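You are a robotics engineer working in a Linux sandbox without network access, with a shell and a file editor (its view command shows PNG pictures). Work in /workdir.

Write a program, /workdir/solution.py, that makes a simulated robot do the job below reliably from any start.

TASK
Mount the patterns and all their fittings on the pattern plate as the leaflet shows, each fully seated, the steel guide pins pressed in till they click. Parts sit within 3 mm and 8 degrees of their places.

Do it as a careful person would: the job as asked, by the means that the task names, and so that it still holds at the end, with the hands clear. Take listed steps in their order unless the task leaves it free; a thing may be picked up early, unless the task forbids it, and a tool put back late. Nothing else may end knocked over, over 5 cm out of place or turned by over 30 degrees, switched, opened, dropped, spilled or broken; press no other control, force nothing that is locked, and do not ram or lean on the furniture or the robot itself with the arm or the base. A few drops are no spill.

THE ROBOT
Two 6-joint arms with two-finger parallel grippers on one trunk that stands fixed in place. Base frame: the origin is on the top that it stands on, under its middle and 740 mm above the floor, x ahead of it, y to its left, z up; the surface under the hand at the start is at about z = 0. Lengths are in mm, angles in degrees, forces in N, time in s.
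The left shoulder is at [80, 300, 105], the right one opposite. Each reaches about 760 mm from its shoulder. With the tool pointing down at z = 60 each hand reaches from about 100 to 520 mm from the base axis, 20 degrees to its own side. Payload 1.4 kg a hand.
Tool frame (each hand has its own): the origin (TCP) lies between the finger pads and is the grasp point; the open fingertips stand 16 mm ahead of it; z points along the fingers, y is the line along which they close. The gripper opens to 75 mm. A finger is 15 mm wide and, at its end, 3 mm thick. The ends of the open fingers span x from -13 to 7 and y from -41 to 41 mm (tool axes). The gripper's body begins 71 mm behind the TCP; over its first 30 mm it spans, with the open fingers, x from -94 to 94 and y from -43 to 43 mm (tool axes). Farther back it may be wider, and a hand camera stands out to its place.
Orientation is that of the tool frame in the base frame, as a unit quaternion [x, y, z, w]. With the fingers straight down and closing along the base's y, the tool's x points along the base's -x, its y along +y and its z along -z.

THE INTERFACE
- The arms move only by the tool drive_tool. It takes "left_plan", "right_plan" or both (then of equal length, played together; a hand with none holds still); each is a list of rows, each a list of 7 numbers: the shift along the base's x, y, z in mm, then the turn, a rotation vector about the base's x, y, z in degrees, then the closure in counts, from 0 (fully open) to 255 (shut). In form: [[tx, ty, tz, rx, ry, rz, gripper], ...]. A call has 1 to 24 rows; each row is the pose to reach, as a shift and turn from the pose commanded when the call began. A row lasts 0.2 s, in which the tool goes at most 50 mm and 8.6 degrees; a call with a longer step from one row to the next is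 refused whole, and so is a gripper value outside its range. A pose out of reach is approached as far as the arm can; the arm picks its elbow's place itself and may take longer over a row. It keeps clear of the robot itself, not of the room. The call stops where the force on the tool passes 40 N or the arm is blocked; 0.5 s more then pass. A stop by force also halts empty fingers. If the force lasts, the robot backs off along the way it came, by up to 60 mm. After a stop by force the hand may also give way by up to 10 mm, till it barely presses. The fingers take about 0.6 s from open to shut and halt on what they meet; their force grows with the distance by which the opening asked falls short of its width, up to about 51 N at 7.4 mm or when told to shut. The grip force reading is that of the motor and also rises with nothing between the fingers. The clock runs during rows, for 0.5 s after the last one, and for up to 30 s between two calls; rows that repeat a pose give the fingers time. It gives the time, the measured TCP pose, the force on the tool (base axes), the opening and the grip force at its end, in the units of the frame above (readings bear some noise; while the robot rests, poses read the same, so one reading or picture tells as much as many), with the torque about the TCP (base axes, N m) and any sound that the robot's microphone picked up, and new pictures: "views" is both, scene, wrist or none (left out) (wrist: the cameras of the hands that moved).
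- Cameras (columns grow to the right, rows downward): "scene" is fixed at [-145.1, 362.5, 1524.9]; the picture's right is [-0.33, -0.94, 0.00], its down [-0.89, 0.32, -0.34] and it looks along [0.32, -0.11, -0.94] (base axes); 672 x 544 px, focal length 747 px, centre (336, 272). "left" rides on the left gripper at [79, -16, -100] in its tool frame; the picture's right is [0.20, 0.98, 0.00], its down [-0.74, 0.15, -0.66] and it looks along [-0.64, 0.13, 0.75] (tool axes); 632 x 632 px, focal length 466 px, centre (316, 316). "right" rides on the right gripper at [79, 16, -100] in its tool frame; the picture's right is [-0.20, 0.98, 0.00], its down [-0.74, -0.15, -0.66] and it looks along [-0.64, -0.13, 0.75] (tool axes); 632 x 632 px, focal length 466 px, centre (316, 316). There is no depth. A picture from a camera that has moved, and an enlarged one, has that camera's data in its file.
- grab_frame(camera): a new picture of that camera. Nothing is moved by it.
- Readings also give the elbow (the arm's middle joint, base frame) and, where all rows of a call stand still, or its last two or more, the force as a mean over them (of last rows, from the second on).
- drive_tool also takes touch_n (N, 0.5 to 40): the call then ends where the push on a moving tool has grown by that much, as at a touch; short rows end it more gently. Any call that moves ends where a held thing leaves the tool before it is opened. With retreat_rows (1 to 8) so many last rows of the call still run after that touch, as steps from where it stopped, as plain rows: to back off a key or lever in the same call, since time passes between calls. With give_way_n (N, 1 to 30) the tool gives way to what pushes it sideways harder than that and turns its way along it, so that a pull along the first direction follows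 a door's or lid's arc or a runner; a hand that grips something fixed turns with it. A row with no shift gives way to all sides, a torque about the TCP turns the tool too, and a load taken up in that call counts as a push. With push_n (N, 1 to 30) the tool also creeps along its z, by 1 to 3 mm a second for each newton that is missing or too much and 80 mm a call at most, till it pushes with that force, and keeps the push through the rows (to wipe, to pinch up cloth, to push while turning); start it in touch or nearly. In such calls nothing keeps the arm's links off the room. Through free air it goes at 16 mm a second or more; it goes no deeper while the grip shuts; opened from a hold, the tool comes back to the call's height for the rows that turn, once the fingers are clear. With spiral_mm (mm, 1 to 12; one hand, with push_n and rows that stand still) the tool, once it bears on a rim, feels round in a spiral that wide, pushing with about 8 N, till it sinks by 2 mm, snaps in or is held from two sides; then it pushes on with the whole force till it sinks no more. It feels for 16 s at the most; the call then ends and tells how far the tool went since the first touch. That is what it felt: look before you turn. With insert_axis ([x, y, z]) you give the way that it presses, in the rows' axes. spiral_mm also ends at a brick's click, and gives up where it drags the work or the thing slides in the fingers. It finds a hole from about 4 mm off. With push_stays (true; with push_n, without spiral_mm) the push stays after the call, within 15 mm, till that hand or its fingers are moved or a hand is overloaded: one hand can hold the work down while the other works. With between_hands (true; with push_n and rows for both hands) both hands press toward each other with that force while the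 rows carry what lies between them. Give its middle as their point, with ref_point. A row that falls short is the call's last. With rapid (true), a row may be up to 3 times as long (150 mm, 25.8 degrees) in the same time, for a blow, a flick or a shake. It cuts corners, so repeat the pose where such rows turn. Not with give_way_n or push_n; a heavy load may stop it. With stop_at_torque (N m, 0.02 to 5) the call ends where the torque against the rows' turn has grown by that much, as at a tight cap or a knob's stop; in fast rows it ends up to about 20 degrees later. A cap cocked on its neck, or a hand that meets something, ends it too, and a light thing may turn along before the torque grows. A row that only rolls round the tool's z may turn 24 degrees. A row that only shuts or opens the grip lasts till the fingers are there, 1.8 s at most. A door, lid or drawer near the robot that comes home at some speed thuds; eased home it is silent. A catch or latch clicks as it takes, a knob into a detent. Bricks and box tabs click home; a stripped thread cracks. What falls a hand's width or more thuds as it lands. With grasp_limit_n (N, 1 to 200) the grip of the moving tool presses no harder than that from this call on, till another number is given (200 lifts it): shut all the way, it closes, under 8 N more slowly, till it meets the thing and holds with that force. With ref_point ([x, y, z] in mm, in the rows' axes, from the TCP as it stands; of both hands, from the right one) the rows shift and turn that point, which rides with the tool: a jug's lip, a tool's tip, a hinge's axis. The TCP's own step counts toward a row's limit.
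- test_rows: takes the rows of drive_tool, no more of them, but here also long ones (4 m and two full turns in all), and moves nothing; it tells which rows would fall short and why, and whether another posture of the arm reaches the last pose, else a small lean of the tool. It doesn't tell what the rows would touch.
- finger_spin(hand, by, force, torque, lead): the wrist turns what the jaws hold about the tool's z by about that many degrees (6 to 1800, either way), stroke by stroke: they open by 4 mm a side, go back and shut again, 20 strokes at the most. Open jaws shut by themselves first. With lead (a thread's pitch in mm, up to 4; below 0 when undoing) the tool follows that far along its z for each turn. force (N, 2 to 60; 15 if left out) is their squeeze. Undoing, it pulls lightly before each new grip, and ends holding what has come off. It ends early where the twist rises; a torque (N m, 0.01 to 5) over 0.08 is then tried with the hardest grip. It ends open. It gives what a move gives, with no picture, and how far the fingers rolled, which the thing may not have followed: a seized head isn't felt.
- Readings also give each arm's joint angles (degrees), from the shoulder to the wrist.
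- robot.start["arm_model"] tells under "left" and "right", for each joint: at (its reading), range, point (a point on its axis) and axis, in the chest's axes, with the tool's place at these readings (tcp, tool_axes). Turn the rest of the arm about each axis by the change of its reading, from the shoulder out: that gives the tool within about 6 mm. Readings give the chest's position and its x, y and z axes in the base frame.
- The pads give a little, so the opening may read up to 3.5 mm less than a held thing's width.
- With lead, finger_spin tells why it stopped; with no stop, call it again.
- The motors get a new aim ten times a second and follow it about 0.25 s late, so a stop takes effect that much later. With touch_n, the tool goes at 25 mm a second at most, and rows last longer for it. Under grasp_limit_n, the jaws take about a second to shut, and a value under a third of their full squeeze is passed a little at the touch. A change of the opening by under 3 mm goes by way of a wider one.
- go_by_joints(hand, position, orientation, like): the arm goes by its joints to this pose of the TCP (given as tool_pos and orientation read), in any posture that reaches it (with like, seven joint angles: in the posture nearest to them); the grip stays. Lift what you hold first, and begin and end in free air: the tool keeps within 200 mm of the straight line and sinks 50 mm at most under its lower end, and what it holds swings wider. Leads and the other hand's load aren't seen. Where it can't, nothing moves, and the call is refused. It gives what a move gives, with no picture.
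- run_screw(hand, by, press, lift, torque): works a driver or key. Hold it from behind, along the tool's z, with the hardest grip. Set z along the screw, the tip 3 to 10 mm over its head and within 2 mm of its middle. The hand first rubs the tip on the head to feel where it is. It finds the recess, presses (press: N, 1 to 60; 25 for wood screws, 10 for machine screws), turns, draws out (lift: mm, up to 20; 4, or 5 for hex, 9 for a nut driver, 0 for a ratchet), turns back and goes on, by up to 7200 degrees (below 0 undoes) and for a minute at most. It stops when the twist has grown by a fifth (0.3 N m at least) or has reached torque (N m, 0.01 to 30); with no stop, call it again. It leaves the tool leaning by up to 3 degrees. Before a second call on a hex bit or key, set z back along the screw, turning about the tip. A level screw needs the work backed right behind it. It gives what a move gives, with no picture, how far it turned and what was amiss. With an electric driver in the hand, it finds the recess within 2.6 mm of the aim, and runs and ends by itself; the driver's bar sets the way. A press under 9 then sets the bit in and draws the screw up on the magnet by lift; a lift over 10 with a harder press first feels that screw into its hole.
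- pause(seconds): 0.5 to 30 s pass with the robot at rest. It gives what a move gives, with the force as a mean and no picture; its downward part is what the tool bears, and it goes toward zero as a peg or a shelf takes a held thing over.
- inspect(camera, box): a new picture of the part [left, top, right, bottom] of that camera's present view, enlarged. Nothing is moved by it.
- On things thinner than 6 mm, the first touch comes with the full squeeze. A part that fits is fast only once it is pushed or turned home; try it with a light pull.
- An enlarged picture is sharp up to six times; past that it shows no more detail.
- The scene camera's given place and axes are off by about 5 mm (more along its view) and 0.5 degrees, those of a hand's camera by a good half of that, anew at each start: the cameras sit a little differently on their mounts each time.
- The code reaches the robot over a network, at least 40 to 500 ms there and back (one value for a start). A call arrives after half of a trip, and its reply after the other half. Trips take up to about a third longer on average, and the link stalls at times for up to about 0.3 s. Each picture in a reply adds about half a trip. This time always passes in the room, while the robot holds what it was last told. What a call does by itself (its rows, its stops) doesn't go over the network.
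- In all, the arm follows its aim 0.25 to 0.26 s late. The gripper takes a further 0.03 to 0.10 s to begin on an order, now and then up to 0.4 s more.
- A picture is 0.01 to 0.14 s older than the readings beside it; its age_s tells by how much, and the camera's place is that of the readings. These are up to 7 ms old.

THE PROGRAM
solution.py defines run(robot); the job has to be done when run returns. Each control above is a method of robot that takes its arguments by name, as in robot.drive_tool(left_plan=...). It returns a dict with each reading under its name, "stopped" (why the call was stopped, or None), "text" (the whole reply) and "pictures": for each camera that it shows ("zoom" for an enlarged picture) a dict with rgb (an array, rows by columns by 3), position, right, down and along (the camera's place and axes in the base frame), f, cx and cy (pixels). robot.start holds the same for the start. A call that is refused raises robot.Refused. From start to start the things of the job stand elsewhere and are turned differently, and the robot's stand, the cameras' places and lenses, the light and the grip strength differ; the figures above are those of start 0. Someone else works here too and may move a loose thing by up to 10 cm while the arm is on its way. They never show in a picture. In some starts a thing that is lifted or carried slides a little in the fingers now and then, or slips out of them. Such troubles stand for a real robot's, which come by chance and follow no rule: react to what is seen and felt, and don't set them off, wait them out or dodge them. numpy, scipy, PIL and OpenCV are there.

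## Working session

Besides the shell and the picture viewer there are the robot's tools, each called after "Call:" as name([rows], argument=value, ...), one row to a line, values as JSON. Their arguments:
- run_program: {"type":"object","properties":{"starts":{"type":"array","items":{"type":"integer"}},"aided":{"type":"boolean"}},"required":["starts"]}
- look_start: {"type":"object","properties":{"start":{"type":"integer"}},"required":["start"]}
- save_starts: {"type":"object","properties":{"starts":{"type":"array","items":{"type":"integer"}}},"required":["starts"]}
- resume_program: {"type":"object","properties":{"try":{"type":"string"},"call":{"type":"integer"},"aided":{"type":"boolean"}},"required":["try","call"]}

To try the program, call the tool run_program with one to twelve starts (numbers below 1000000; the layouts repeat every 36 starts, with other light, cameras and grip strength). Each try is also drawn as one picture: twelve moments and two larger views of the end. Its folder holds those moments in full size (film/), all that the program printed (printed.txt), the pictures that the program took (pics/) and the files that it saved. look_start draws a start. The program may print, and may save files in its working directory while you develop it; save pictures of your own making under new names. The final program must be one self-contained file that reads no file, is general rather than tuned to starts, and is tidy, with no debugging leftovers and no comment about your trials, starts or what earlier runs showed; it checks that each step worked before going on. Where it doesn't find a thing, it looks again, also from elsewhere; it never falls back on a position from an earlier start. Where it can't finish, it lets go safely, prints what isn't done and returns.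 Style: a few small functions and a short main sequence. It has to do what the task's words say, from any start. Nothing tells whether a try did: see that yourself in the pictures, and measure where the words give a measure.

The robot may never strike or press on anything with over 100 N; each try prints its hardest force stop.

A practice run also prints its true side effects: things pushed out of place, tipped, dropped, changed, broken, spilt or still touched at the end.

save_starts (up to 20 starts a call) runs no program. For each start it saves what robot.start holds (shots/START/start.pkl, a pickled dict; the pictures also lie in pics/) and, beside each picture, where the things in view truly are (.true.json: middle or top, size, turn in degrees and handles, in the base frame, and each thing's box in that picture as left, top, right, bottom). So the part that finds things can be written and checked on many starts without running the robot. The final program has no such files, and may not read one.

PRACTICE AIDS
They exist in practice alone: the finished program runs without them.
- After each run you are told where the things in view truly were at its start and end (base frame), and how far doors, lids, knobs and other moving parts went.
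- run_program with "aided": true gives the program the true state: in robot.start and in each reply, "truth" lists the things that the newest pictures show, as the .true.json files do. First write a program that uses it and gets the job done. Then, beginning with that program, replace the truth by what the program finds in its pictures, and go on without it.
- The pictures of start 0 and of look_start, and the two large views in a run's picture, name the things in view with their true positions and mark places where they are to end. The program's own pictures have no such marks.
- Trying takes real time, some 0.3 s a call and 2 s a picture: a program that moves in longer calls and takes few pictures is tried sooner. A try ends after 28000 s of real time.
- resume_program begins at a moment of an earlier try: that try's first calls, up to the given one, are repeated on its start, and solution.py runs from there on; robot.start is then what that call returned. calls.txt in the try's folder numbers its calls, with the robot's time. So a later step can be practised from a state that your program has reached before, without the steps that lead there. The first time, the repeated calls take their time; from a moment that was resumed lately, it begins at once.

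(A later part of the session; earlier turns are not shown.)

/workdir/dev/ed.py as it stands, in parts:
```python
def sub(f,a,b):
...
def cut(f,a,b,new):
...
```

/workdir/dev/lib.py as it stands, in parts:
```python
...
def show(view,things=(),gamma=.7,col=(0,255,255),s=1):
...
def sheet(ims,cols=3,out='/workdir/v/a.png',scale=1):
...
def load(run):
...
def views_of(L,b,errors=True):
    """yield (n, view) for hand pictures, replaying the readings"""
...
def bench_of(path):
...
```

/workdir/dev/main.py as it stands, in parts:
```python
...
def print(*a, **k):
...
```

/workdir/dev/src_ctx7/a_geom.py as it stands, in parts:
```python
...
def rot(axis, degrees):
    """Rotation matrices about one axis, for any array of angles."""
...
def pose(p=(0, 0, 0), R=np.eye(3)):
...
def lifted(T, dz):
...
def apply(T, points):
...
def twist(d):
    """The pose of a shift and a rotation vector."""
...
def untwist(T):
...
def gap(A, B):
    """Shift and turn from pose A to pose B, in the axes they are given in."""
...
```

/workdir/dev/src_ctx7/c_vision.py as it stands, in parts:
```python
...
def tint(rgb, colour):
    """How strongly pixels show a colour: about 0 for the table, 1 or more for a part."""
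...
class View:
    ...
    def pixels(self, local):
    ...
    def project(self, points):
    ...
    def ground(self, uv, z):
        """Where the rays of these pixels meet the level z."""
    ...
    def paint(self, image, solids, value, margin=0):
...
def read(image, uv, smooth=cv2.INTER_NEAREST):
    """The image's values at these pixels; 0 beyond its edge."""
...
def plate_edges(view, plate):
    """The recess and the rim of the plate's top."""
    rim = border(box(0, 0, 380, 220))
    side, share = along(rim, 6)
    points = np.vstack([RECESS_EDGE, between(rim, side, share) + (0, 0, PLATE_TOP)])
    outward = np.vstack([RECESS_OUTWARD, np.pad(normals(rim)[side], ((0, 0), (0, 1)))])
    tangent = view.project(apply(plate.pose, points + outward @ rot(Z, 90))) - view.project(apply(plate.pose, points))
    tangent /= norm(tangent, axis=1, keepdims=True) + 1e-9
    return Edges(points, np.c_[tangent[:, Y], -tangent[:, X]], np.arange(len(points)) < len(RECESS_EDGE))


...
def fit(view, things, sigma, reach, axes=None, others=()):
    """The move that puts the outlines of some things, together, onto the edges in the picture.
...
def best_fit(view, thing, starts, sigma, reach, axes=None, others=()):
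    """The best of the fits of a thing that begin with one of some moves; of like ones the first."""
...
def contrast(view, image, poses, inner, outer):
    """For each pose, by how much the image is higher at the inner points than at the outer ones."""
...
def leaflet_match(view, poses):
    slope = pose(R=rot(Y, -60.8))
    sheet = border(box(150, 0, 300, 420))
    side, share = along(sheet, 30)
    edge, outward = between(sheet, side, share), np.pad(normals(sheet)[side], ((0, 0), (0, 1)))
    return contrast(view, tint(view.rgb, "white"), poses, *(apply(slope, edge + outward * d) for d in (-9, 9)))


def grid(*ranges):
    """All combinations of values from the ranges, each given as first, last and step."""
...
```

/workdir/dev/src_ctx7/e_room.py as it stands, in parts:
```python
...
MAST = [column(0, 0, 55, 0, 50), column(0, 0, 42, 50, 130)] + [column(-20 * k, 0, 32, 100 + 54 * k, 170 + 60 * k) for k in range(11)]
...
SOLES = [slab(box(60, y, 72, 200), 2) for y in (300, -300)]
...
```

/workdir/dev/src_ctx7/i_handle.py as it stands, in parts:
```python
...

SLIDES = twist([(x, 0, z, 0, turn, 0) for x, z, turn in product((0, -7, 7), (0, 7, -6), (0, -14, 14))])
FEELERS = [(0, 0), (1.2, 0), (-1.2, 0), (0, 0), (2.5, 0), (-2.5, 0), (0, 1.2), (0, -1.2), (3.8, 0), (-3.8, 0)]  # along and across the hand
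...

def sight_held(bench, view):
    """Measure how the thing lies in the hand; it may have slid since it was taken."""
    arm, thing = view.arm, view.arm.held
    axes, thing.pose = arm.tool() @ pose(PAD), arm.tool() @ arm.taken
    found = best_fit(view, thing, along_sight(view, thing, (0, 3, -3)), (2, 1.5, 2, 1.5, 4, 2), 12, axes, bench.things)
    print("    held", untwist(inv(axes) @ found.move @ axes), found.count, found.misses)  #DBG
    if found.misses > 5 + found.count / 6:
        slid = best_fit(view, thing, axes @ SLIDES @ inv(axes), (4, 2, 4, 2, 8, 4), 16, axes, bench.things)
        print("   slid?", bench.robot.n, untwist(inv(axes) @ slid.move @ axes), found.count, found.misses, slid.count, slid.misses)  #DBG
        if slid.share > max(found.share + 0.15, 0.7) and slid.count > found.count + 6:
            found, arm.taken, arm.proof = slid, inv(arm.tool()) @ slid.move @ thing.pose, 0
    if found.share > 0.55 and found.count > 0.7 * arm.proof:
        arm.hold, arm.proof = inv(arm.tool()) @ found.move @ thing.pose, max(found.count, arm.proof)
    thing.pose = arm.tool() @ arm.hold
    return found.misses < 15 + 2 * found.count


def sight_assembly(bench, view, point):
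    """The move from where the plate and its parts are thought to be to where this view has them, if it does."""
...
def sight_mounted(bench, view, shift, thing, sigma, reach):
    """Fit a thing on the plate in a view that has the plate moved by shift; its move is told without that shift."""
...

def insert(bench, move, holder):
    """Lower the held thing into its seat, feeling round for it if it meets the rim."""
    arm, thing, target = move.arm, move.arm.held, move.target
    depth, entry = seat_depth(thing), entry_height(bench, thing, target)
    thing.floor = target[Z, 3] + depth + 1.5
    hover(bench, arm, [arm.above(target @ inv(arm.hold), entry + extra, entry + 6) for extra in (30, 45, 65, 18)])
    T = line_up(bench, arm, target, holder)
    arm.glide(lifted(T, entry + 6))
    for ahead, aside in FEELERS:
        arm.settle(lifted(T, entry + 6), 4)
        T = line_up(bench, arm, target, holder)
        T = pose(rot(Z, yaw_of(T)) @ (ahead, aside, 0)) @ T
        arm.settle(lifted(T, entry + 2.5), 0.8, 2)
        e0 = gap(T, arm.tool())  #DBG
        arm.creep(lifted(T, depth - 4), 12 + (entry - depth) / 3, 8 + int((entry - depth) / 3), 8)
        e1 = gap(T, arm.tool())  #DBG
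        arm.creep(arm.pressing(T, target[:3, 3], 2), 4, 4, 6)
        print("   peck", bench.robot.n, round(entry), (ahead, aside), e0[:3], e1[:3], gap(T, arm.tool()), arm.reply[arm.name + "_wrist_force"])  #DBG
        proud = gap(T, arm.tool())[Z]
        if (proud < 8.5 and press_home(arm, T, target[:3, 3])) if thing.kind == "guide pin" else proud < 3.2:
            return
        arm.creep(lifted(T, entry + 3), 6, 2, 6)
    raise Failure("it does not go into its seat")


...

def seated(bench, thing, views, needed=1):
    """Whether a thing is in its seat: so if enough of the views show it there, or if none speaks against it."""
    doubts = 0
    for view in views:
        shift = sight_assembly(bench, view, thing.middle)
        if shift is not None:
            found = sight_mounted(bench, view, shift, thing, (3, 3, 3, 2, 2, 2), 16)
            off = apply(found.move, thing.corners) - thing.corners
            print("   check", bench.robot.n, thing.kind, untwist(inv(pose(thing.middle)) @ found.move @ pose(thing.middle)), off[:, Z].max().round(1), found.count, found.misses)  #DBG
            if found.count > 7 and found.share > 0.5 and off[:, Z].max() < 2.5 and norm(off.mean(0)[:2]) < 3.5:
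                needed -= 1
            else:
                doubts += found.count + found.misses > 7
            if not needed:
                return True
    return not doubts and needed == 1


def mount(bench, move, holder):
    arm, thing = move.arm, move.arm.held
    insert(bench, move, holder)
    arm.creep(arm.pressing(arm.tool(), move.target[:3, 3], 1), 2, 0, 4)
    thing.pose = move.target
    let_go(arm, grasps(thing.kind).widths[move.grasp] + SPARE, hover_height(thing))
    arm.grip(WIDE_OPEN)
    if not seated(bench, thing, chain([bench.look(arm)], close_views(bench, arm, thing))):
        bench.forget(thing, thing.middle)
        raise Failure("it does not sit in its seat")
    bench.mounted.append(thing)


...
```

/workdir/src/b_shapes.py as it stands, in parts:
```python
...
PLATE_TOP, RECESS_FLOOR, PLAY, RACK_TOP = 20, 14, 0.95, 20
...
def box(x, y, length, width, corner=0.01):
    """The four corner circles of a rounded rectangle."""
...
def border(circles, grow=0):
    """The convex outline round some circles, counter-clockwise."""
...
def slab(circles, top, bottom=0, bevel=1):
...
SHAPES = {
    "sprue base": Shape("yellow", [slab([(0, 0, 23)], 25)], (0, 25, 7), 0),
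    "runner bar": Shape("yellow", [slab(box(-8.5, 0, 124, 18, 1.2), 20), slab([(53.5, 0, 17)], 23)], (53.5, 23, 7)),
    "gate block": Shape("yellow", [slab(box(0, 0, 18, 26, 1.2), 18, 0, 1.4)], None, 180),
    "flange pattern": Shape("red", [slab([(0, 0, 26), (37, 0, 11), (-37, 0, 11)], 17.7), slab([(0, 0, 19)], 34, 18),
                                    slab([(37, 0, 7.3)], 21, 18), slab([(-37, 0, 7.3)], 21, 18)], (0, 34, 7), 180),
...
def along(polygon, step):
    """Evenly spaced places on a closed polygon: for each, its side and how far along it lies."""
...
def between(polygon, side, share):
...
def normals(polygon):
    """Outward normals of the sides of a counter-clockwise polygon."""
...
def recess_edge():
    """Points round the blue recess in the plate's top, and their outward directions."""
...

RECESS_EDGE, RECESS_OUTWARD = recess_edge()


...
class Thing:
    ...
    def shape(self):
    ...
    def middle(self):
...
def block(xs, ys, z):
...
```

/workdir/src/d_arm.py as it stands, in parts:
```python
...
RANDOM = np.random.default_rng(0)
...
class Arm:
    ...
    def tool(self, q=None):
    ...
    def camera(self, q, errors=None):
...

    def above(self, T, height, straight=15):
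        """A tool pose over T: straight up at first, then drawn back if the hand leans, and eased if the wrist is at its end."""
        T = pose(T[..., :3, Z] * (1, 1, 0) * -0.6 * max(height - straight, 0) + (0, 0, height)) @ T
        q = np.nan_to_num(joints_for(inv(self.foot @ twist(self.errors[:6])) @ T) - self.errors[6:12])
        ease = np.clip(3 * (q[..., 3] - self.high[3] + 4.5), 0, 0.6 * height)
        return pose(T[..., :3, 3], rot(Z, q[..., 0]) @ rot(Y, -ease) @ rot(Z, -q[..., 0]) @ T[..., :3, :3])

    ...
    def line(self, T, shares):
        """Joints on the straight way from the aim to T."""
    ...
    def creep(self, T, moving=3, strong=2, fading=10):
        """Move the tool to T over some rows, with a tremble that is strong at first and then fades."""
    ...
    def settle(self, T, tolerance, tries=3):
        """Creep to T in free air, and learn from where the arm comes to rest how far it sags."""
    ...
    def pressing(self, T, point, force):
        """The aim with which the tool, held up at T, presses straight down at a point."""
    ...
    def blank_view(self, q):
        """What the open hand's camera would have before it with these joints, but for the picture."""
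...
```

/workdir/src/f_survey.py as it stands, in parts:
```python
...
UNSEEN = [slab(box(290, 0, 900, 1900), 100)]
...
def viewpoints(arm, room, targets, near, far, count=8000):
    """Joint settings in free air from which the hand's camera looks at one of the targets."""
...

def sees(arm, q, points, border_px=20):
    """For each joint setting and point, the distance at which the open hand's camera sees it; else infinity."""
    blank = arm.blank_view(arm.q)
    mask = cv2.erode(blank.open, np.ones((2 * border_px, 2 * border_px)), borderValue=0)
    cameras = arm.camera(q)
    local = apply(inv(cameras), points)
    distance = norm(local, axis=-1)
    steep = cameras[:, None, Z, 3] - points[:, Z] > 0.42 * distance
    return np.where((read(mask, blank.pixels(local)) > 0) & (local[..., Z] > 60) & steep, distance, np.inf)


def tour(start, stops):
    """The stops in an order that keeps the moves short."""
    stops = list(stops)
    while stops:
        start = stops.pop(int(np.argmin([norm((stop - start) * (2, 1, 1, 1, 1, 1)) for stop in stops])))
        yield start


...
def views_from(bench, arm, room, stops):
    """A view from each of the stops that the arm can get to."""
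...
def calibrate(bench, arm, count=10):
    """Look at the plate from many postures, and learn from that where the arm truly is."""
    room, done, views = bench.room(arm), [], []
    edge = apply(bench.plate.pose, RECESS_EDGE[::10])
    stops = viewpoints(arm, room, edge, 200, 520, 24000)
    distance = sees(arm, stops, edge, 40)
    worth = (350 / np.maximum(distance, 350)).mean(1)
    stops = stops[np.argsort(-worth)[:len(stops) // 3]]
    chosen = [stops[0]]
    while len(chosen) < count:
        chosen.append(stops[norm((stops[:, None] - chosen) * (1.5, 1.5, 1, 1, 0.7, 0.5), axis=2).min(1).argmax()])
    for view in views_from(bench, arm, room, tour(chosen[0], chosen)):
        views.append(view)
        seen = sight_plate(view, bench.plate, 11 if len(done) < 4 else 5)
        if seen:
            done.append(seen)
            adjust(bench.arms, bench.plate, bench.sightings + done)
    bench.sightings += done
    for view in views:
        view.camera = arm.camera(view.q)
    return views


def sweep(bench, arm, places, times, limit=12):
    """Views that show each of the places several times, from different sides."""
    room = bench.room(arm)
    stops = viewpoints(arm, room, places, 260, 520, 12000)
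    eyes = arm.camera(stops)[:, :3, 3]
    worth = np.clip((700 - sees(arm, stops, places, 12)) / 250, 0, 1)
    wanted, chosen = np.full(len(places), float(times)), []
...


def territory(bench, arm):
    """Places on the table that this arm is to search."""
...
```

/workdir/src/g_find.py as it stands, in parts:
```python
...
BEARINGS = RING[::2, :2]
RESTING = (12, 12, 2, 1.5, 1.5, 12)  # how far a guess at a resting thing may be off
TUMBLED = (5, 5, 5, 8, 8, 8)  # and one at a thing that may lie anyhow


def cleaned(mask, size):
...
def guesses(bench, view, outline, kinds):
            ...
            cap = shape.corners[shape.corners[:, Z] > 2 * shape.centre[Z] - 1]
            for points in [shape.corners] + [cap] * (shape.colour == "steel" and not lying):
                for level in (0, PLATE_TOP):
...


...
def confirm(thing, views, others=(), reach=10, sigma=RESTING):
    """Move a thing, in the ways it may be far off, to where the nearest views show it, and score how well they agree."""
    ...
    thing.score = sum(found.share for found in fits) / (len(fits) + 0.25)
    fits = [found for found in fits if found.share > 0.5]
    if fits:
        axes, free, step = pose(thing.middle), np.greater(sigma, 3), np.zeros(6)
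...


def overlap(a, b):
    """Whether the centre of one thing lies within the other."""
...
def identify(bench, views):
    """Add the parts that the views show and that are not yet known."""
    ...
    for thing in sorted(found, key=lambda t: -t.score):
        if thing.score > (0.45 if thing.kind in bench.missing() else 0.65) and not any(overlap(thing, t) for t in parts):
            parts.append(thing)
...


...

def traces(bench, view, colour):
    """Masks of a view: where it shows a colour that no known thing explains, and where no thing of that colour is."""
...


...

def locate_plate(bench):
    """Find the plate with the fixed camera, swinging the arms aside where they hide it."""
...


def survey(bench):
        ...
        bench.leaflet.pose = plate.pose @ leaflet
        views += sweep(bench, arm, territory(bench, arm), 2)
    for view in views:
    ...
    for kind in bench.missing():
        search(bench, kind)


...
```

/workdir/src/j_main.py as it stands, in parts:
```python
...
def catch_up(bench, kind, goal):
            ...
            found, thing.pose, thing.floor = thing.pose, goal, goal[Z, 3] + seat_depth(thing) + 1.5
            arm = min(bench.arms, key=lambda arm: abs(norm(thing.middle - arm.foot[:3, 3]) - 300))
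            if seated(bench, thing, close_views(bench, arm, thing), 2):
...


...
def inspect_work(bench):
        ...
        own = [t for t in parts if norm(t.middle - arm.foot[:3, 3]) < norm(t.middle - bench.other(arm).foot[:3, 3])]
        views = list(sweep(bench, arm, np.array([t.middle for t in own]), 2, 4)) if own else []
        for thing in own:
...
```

```bash
cd /workdir && cat > /tmp/e.py <<'E'
exec(open('/workdir/dev/ed.py').read())
# slides
sub('i_handle.py','''SLIDES = twist([(x, 0, z, 0, turn, 0) for x, z, turn in product((0, -7, 7), (0, 7, -6), (0, -14, 14))])''',
'''SLIDES = twist([(x, 0, z, 0, turn, 0) for turn, x, z in product((0, -14, 14), (0, -7, 7), (0, 7, -6))])''')
cut('i_handle.py','    if found.misses > 5 + found.count / 6:','        print("   slid?"','''    if found.misses > 5 + found.count / 6:
        slides, turn = (SLIDES[:9], 3) if thing.shape.peg else (SLIDES, 8)
        slid = best_fit(view, thing, axes @ slides @ inv(axes), (4, 2, 4, 2, turn, 4), 16, axes, bench.things)
''')
sub('i_handle.py','''        if slid.share > max(found.share + 0.15, 0.7) and slid.count > found.count + 6:
''','''        if slid.share > max(found.share + 0.15, 0.7) and slid.count > found.count + 6 and not unmoved(bench, view):
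''')
sub('i_handle.py','''def sight_held(bench, view):''','''def unmoved(bench, view):
    """Whether the held thing has been seen before, and much of its outline is still in the same place."""
    arm = view.arm
    arm.held.pose, seen = arm.tool() @ arm.hold, arm.held.pose
    found = fit(view, [arm.held], [0.1] * 6, 2, others=bench.things)
    arm.held.pose = seen
    return arm.proof and found.share > 0.6


def sight_held(bench, view):''')
cut('i_handle.py','def seated(','def mount(','''def seated(bench, thing, views, needed=1):
    """Whether a thing is in its seat; views are taken until enough of them clearly show it there."""
    errors = []
    for view in views:
        shift = sight_assembly(bench, view, thing.middle)
        found = shift is not None and sight_mounted(bench, view, shift, thing, (3, 3, 3, 2, 2, 2), 16)
        if found and found.count + found.misses > 7:
            off = apply(found.move, thing.corners) - thing.corners
            rise = off[:, Z].max() - min(off[:, Z].min(), 0)
            errors.append(max(rise, norm(off.mean(0)[:2]) - 0.7) if found.share > 0.5 else 6)
            print("   check", bench.robot.n, thing.kind, untwist(inv(thing.pose) @ found.move @ thing.pose), np.round(errors[-1], 1), found.count, found.misses)  #DBG
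            if len(errors) >= needed and np.median(errors) < 1.5:
                return True
    return np.median(errors) < 3 if errors else needed == 1


''')
sub('i_handle.py','''def insert(bench, move, holder):''','''def slide_in(arm, T, seat):
    """Dip a runner bar's free end into its groove, lay the bar down, and draw it outward till its eye drops in."""
    inward, outward = (pose(shift * seat[:3, X]) @ T for shift in (-0.7, 7))
    dipped = seat @ pose(R=rot(Y, -2.5)) @ inv(seat) @ inward
    arm.settle(lifted(dipped, 11.5), 0.8, 2)
    arm.creep(lifted(dipped, 4), 12, 8, 8)
    print("      dip", gap(dipped, arm.tool()))  #DBG
    arm.creep(arm.pressing(inward, seat[:3, 3], 1), 6, 6, 4)
    print("      lay", untwist(inv(seat) @ arm.tool() @ inv(T) @ seat))  #DBG
    arm.creep(arm.pressing(outward, seat[:3, 3], 1), 8, 10, 4)
    print("     draw", untwist(inv(seat) @ arm.tool() @ inv(T) @ seat))  #DBG


def insert(bench, move, holder):''')
cut('i_handle.py','        arm.settle(lifted(T, entry + 2.5), 0.8, 2)','        arm.creep(arm.pressing(T, target[:3, 3], 2), 4, 4, 6)','''        e0 = e1 = np.zeros(6)  #DBG
        if thing.kind == "runner bar" and entry < depth + 2:
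            slide_in(arm, T, pose(gap(target @ inv(arm.hold), T)[:3]) @ target)
        else:
            arm.settle(lifted(T, entry + 2.5), 0.8, 2)
            e0 = gap(T, arm.tool())  #DBG
            arm.creep(lifted(T, depth - 4), 12 + (entry - depth) / 3, 8 + int((entry - depth) / 3), 8)
            e1 = gap(T, arm.tool())  #DBG
''')
sub('i_handle.py','slide_in(arm, T, pose(gap(target @ inv(arm.hold), T)[:3]) @ target)','slide_in(arm, T)')
sub('i_handle.py','''def slide_in(arm, T, seat):''','def slide_in(arm, T):')
sub('i_handle.py','''    inward, outward = (pose(shift''','''    seat = T @ arm.hold
    inward, outward = (pose(shift''')
sub('i_handle.py','''    arm = view.arm
    arm.held.pose, seen = arm.tool() @ arm.hold, arm.held.pose
    found = fit(view, [arm.held], [0.1] * 6, 2, others=bench.things)
    arm.held.pose = seen
    return arm.proof and found.share > 0.6
''','''    arm = view.arm
    return arm.proof and best_fit(view, arm.held, [arm.tool() @ arm.hold @ inv(arm.held.pose)], [0.1] * 6, 2, others=bench.things).share > 0.6
''')
# sweep
cut('f_survey.py','def sweep(','def territory','''def sweep(bench, arm, places, times, earlier=(), limit=12):
    """Views that, with the earlier ones, show each of the places several times and from different sides."""
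    room, wanted, chosen = bench.room(arm), np.full(len(places), float(times)), []
    for view in earlier:
        wanted = np.maximum(wanted - clarity(view, view.camera, places), 0)
    stops = viewpoints(arm, room, places[wanted >= np.median(wanted)], 260, 520, 12000)
    if not len(stops):
        return []
    cameras = arm.camera(stops)
    worth = clarity(arm.blank_view(arm.q), cameras, places)
    while len(chosen) < limit:
        gain = np.minimum(worth, wanted) @ wanted ** 2
        best = gain.argmax()
        if gain[best] < 0.01 * len(places):
            break
        chosen.append(stops[best])
        wanted = np.maximum(wanted - worth[best], 0)
        worth *= np.clip(norm(cameras[:, :3, 3] - cameras[best, :3, 3], axis=1) / 120, 0, 1)[:, None] ** 0.3
    return list(views_from(bench, arm, room, tour(arm.q, chosen)))


''')
cut('f_survey.py','def sees(','def tour','''def sees(view, cameras, points, border_px):
    """For each pose of a view's camera and each point, the distance at which it is seen; else infinity."""
    mask = cv2.erode(view.open, np.ones((2 * border_px, 2 * border_px)), borderValue=0)
    local = apply(inv(cameras), points)
    distance = norm(local, axis=-1)
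    steep = cameras[..., None, Z, 3] - points[:, Z] > 0.42 * distance
    return np.where((read(mask, view.pixels(local)) > 0) & (local[..., Z] > 60) & steep, distance, np.inf)


def clarity(view, cameras, points):
    return np.clip((700 - sees(view, cameras, points, 20)) / 250, 0, 1)


''')
sub('f_survey.py','distance = sees(arm, stops, edge, 40)','distance = sees(arm.blank_view(arm.q), arm.camera(stops), edge, 40)')
sub('j_main.py','views = list(sweep(bench, arm, np.array([t.middle for t in own]), 2, 4)) if own else []','views = sweep(bench, arm, np.array([t.middle for t in own]), 2, limit=4) if own else []')
sub('g_find.py','''[cap] * (shape.colour == "steel" and not lying)''','''[cap] * (shape.colour in ("steel", "black") and not lying)''')
sub('g_find.py','''        if thing.score > (0.45 if thing.kind in bench.missing() else 0.65) and not any(overlap(thing, t) for t in parts):''','''        if thing.score > (0.58 if thing.kind in bench.missing() else 0.68) and not any(overlap(thing, t) for t in parts):''')
cut('g_find.py','def traces(','def locate_plate','''def traces(bench, view):
    """Masks of a view: the patches of edges that nothing known explains, and the bare table or plate."""
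    (front, right), (back, left) = bench.table + [[20], [-20]]
    plain = view.paint(np.zeros_like(view.open), [np.array(block((front, back), (right, left), 0), float)], 1)
    view.paint(plain, [solid for thing in bench.things if thing is not bench.plate for solid in thing.solids] + SOLES, 0, 6)
    view.paint(plain, bench.leaflet.solids + MAST + [apply(bench.plate.pose, LETTERING)], 0, 12)
    for edge, depth in ((RECESS_EDGE, PLATE_TOP - RECESS_FLOOR), (PLATE_RIM, PLATE_TOP)):
        for ends in view.project(apply(bench.plate.pose, edge[:, None] - [(0, 0, 0), (0, 0, depth)])).clip(-999, 1999):
            cv2.line(plain, *ends.astype(int), 0, 13)
    plain &= cv2.erode(view.open, np.ones((9, 9)))
    light = cv2.GaussianBlur(np.log(view.rgb + 30), (0, 0), 1.2)
    sharp = cleaned(plain & (norm(np.dstack(np.gradient(light, axis=(0, 1))), axis=2) > 0.035), 2)
    joined = cv2.morphologyEx(sharp, cv2.MORPH_CLOSE, np.ones((21, 21)))
    for contour in cv2.findContours(joined, cv2.RETR_EXTERNAL, cv2.CHAIN_APPROX_SIMPLE)[0]:
        cv2.fillConvexPoly(joined, cv2.convexHull(contour), 1)
    return cleaned(cv2.erode(joined, np.ones((3, 3))), 7), plain > joined


def stray_spots(bench, views, places):
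    """The middles of the spaces round the places that several views show filled by something unknown, the surest first."""
    points = places[:, None] + grid((-10, 10, 10), (-10, 10, 10), (-12, 44, 8))
    votes = sum(read(np.subtract(*traces(bench, view), dtype=np.float32), view.project(points))
                * (view.local(points)[..., Z] > 60) for view in views) + np.zeros(points.shape[:2])
    points, votes, spots = points[votes >= 2], votes[votes >= 2], []
    while len(votes):
        near = norm((points - points[votes.argmax()])[:, :2], axis=1) < 60
        spots.append(np.average(points[near], 0, (votes[near] / votes.max()) ** 4))
        points, votes = points[~near], votes[~near]
    return spots


def tumbled_poses(views, masks, shape, spot):
    """The poses in which a part best fills the unexplained patches round a spot without sticking out of them."""
    points, clues = shape.corners[::1 + len(shape.corners) // 70] - shape.centre, []
    for view, (fresh, bare) in zip(views, masks):
        scale, uv = view.local(spot)[Z] / view.focal, np.argwhere(fresh)[:, ::-1]
        uv = uv[norm(uv - view.project(spot), axis=1) * scale < norm(points, axis=1).max() + 15]
        depth = cv2.distanceTransform(bare.astype(np.uint8), cv2.DIST_L2, 3)
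        clues.append((view, scale, (uv @ BEARINGS.T).max(0, initial=-1e4), depth * scale))

    def misfit(poses):
        corners = apply(poses, points)
        total = (-corners[..., Z].min(1)).clip(0)
        for view, scale, reach, depth in clues:
            uv = view.project(corners)
            total += ((reach - (uv @ BEARINGS.T).max(1)) * scale).clip(0, 8).mean(1) + 3 * read(depth, uv).clip(0, 8).mean(1)
        return total

    poses = pose(spot, twist(RANDOM.normal(0, 50, (1500, 6)) * (1, 1, 1, 1, 1, 0))[:, :3, :3] @ rot(Z, RANDOM.uniform(0, 360, 1500)))
    poses = poses[np.argsort(misfit(poses))]
    for count, size in zip(np.geomspace(250, 6, 30).astype(int), np.geomspace(1, 0.08, 30)):
        steps = twist(RANDOM.normal(0, size, (count, 1500 // count, 6)) * (7, 7, 7, 15, 15, 15))
        steps[:, 0] = np.eye(4)
        tries = poses[:count, None] @ steps
        costs = misfit(tries.reshape(-1, 4, 4)).reshape(count, -1)
        poses = tries[np.arange(count), costs.argmin(1)][np.argsort(costs.min(1))]
    return poses @ pose(-shape.centre)


def make_out(bench, views, spot):
    """The missing part that the views show best at a spot, however it lies."""
    masks = [traces(bench, view) for view in views]
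    found = [Thing(kind, T) for kind in bench.missing() for T in tumbled_poses(views, masks, SHAPES[kind], spot)]
    for thing, (reach, sigma) in product(found, ((10, TUMBLED), (6, TUMBLED), (4, STILL))):
        confirm(thing, views, bench.things, reach, sigma)
    print("FALLEN", bench.robot.n, spot, [(t.kind[:5], t.middle.round().tolist(), t.pose[:3, Z].round(2).tolist(), round(float(t.score), 2)) for t in sorted(found, key=lambda t: -t.score)[:3]])  #DBG
    return max(found, key=lambda thing: thing.score)


def examine(bench, arm, spot):
    """Look at a spot from all round, and add the part that is there."""
    missing, views = bench.missing(), sweep(bench, arm, spot[None], 6, limit=6)
    for view in views:
        shift = sight_assembly(bench, view, spot)
        view.camera = view.camera if shift is None else inv(shift) @ view.camera
    identify(bench, views)
    if bench.missing() == missing:
        for spot in stray_spots(bench, views, spot * (1, 1, 0) + grid((-30, 30, 30), (-30, 30, 30), (20, 20, 1)))[:1]:
            thing = make_out(bench, views, spot)
            bench.things += [thing] * int(thing.score > 0.4)


def search(bench, kind, near=None, views=()):
    """Look for a part that is missing: round the place where it was, or else all over the table."""
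    views, examined = list(views), []
    for radius, arm in product((np.inf,) if near is None else (50, 140, 260), sorted(bench.arms, key=lambda a: a.strain(near))):
        places = territory(bench, arm)
        places = places if near is None else places[norm(places - near, axis=1) < radius]
        if len(places) and kind in bench.missing():
            bench.unseen = UNSEEN
            more = sweep(bench, arm, places, 3, views, 8)
            identify(bench, more)
            views += more
            for spot in stray_spots(bench, views, places)[:3] if kind in bench.missing() else ():
                if kind in bench.missing() and all(norm(spot - other) > 40 for other in examined):
                    examined.append(spot)
                    examine(bench, min(bench.arms, key=lambda a: a.strain(spot)), spot)
            bench.unseen = []


''')
sub('g_find.py','''TUMBLED = (5, 5, 5, 8, 8, 8)  # and one at a thing that may lie anyhow
''','''TUMBLED = (5, 5, 5, 8, 8, 8)  # one at a thing that may lie anyhow
STILL = (1, 1, 0.5, 0.3, 0.3, 0.3)  # and a pose that is only being checked
''')
sub('g_find.py','''    fits = [found for found in fits if found.share > 0.5]
    if fits:''','''    fits = [found for found in fits if found.share > 0.5]
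    if fits and sigma is not STILL:''')
sub('g_find.py','views += sweep(bench, arm, territory(bench, arm), 2)','views += sweep(bench, arm, territory(bench, arm), 3, [view for view in views if view.arm is arm])')
sub('g_find.py','''        search(bench, kind)
''','''        search(bench, kind, views=views)
''')
sub('d_arm.py','''    def above(self''','''    def strain(self, point):
        """How far a point lies from the middle of the arm's reach."""
        return 0 if point is None else abs(norm((point - self.foot[:3, 3])[:2]) - 300)

    def above(self''')
sub('j_main.py','arm = min(bench.arms, key=lambda arm: abs(norm(thing.middle - arm.foot[:3, 3]) - 300))','arm = min(bench.arms, key=lambda arm: arm.strain(thing.middle))')
sub('b_shapes.py','''RECESS_EDGE, RECESS_OUTWARD = recess_edge()
''','''def rectangle_edge(x, y, length, width, z, step):
    """Points round a level rectangle, and their outward directions."""
    outline = border(box(x, y, length, width))
    side, share = along(outline, step)
    return between(outline, side, share) + (0, 0, z), np.pad(normals(outline)[side], ((0, 0), (0, 1)))


RECESS_EDGE, RECESS_OUTWARD = recess_edge()
PLATE_RIM, PLATE_OUTWARD = rectangle_edge(0, 0, 380, 220, PLATE_TOP, 4)
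LETTERING = slab(box(-140, 99, 80, 10), PLATE_TOP + 1, PLATE_TOP)
''')
cut('c_vision.py','    rim = border(box(0, 0, 380, 220))','    tangent = view.project(apply(plate.pose, points + outward','''    points, outward = np.vstack([RECESS_EDGE, PLATE_RIM[::2]]), np.vstack([RECESS_OUTWARD, PLATE_OUTWARD[::2]])
''')
cut('c_vision.py','    sheet = border(box(150','    return contrast(view, tint(view.rgb, "white")','''    edge, outward = rectangle_edge(150, 0, 300, 420, 0, 30)
''')
sub('b_shapes.py','PLATE_TOP, 4)','PLATE_TOP, 3)')
E
python3 /tmp/e.py; cat > /tmp/t.py <<'E'
exec(open('/workdir/dev/lib.py').read())
L=load('038_start10'); b=bench_of(sorted(glob.glob('runs/038_start10/snap_*.pkl'))[-1][5:])
v=[v for v in views_of([x for x in L if x[0]==0 or 193<x[0]<=224],b) if v.n==202][0]
for uv in ((95,200),(195,175),(100,215),(200,190)): print(apply(inv(b.plate.pose),v.ground(np.array([uv],float),20)))
fresh,bare=traces(b,v); im=show(v); im[~bare]//=2; im[fresh>0]=(255,0,255); sheet([im,show(v)],2)
E
python3 /tmp/t.py
```

```text
[[-190.02   97.23   20.  ]]
[[-126.04   94.5    20.  ]]
[[-191.07   87.99   20.  ]]
[[-126.97   84.38   20.  ]]
```

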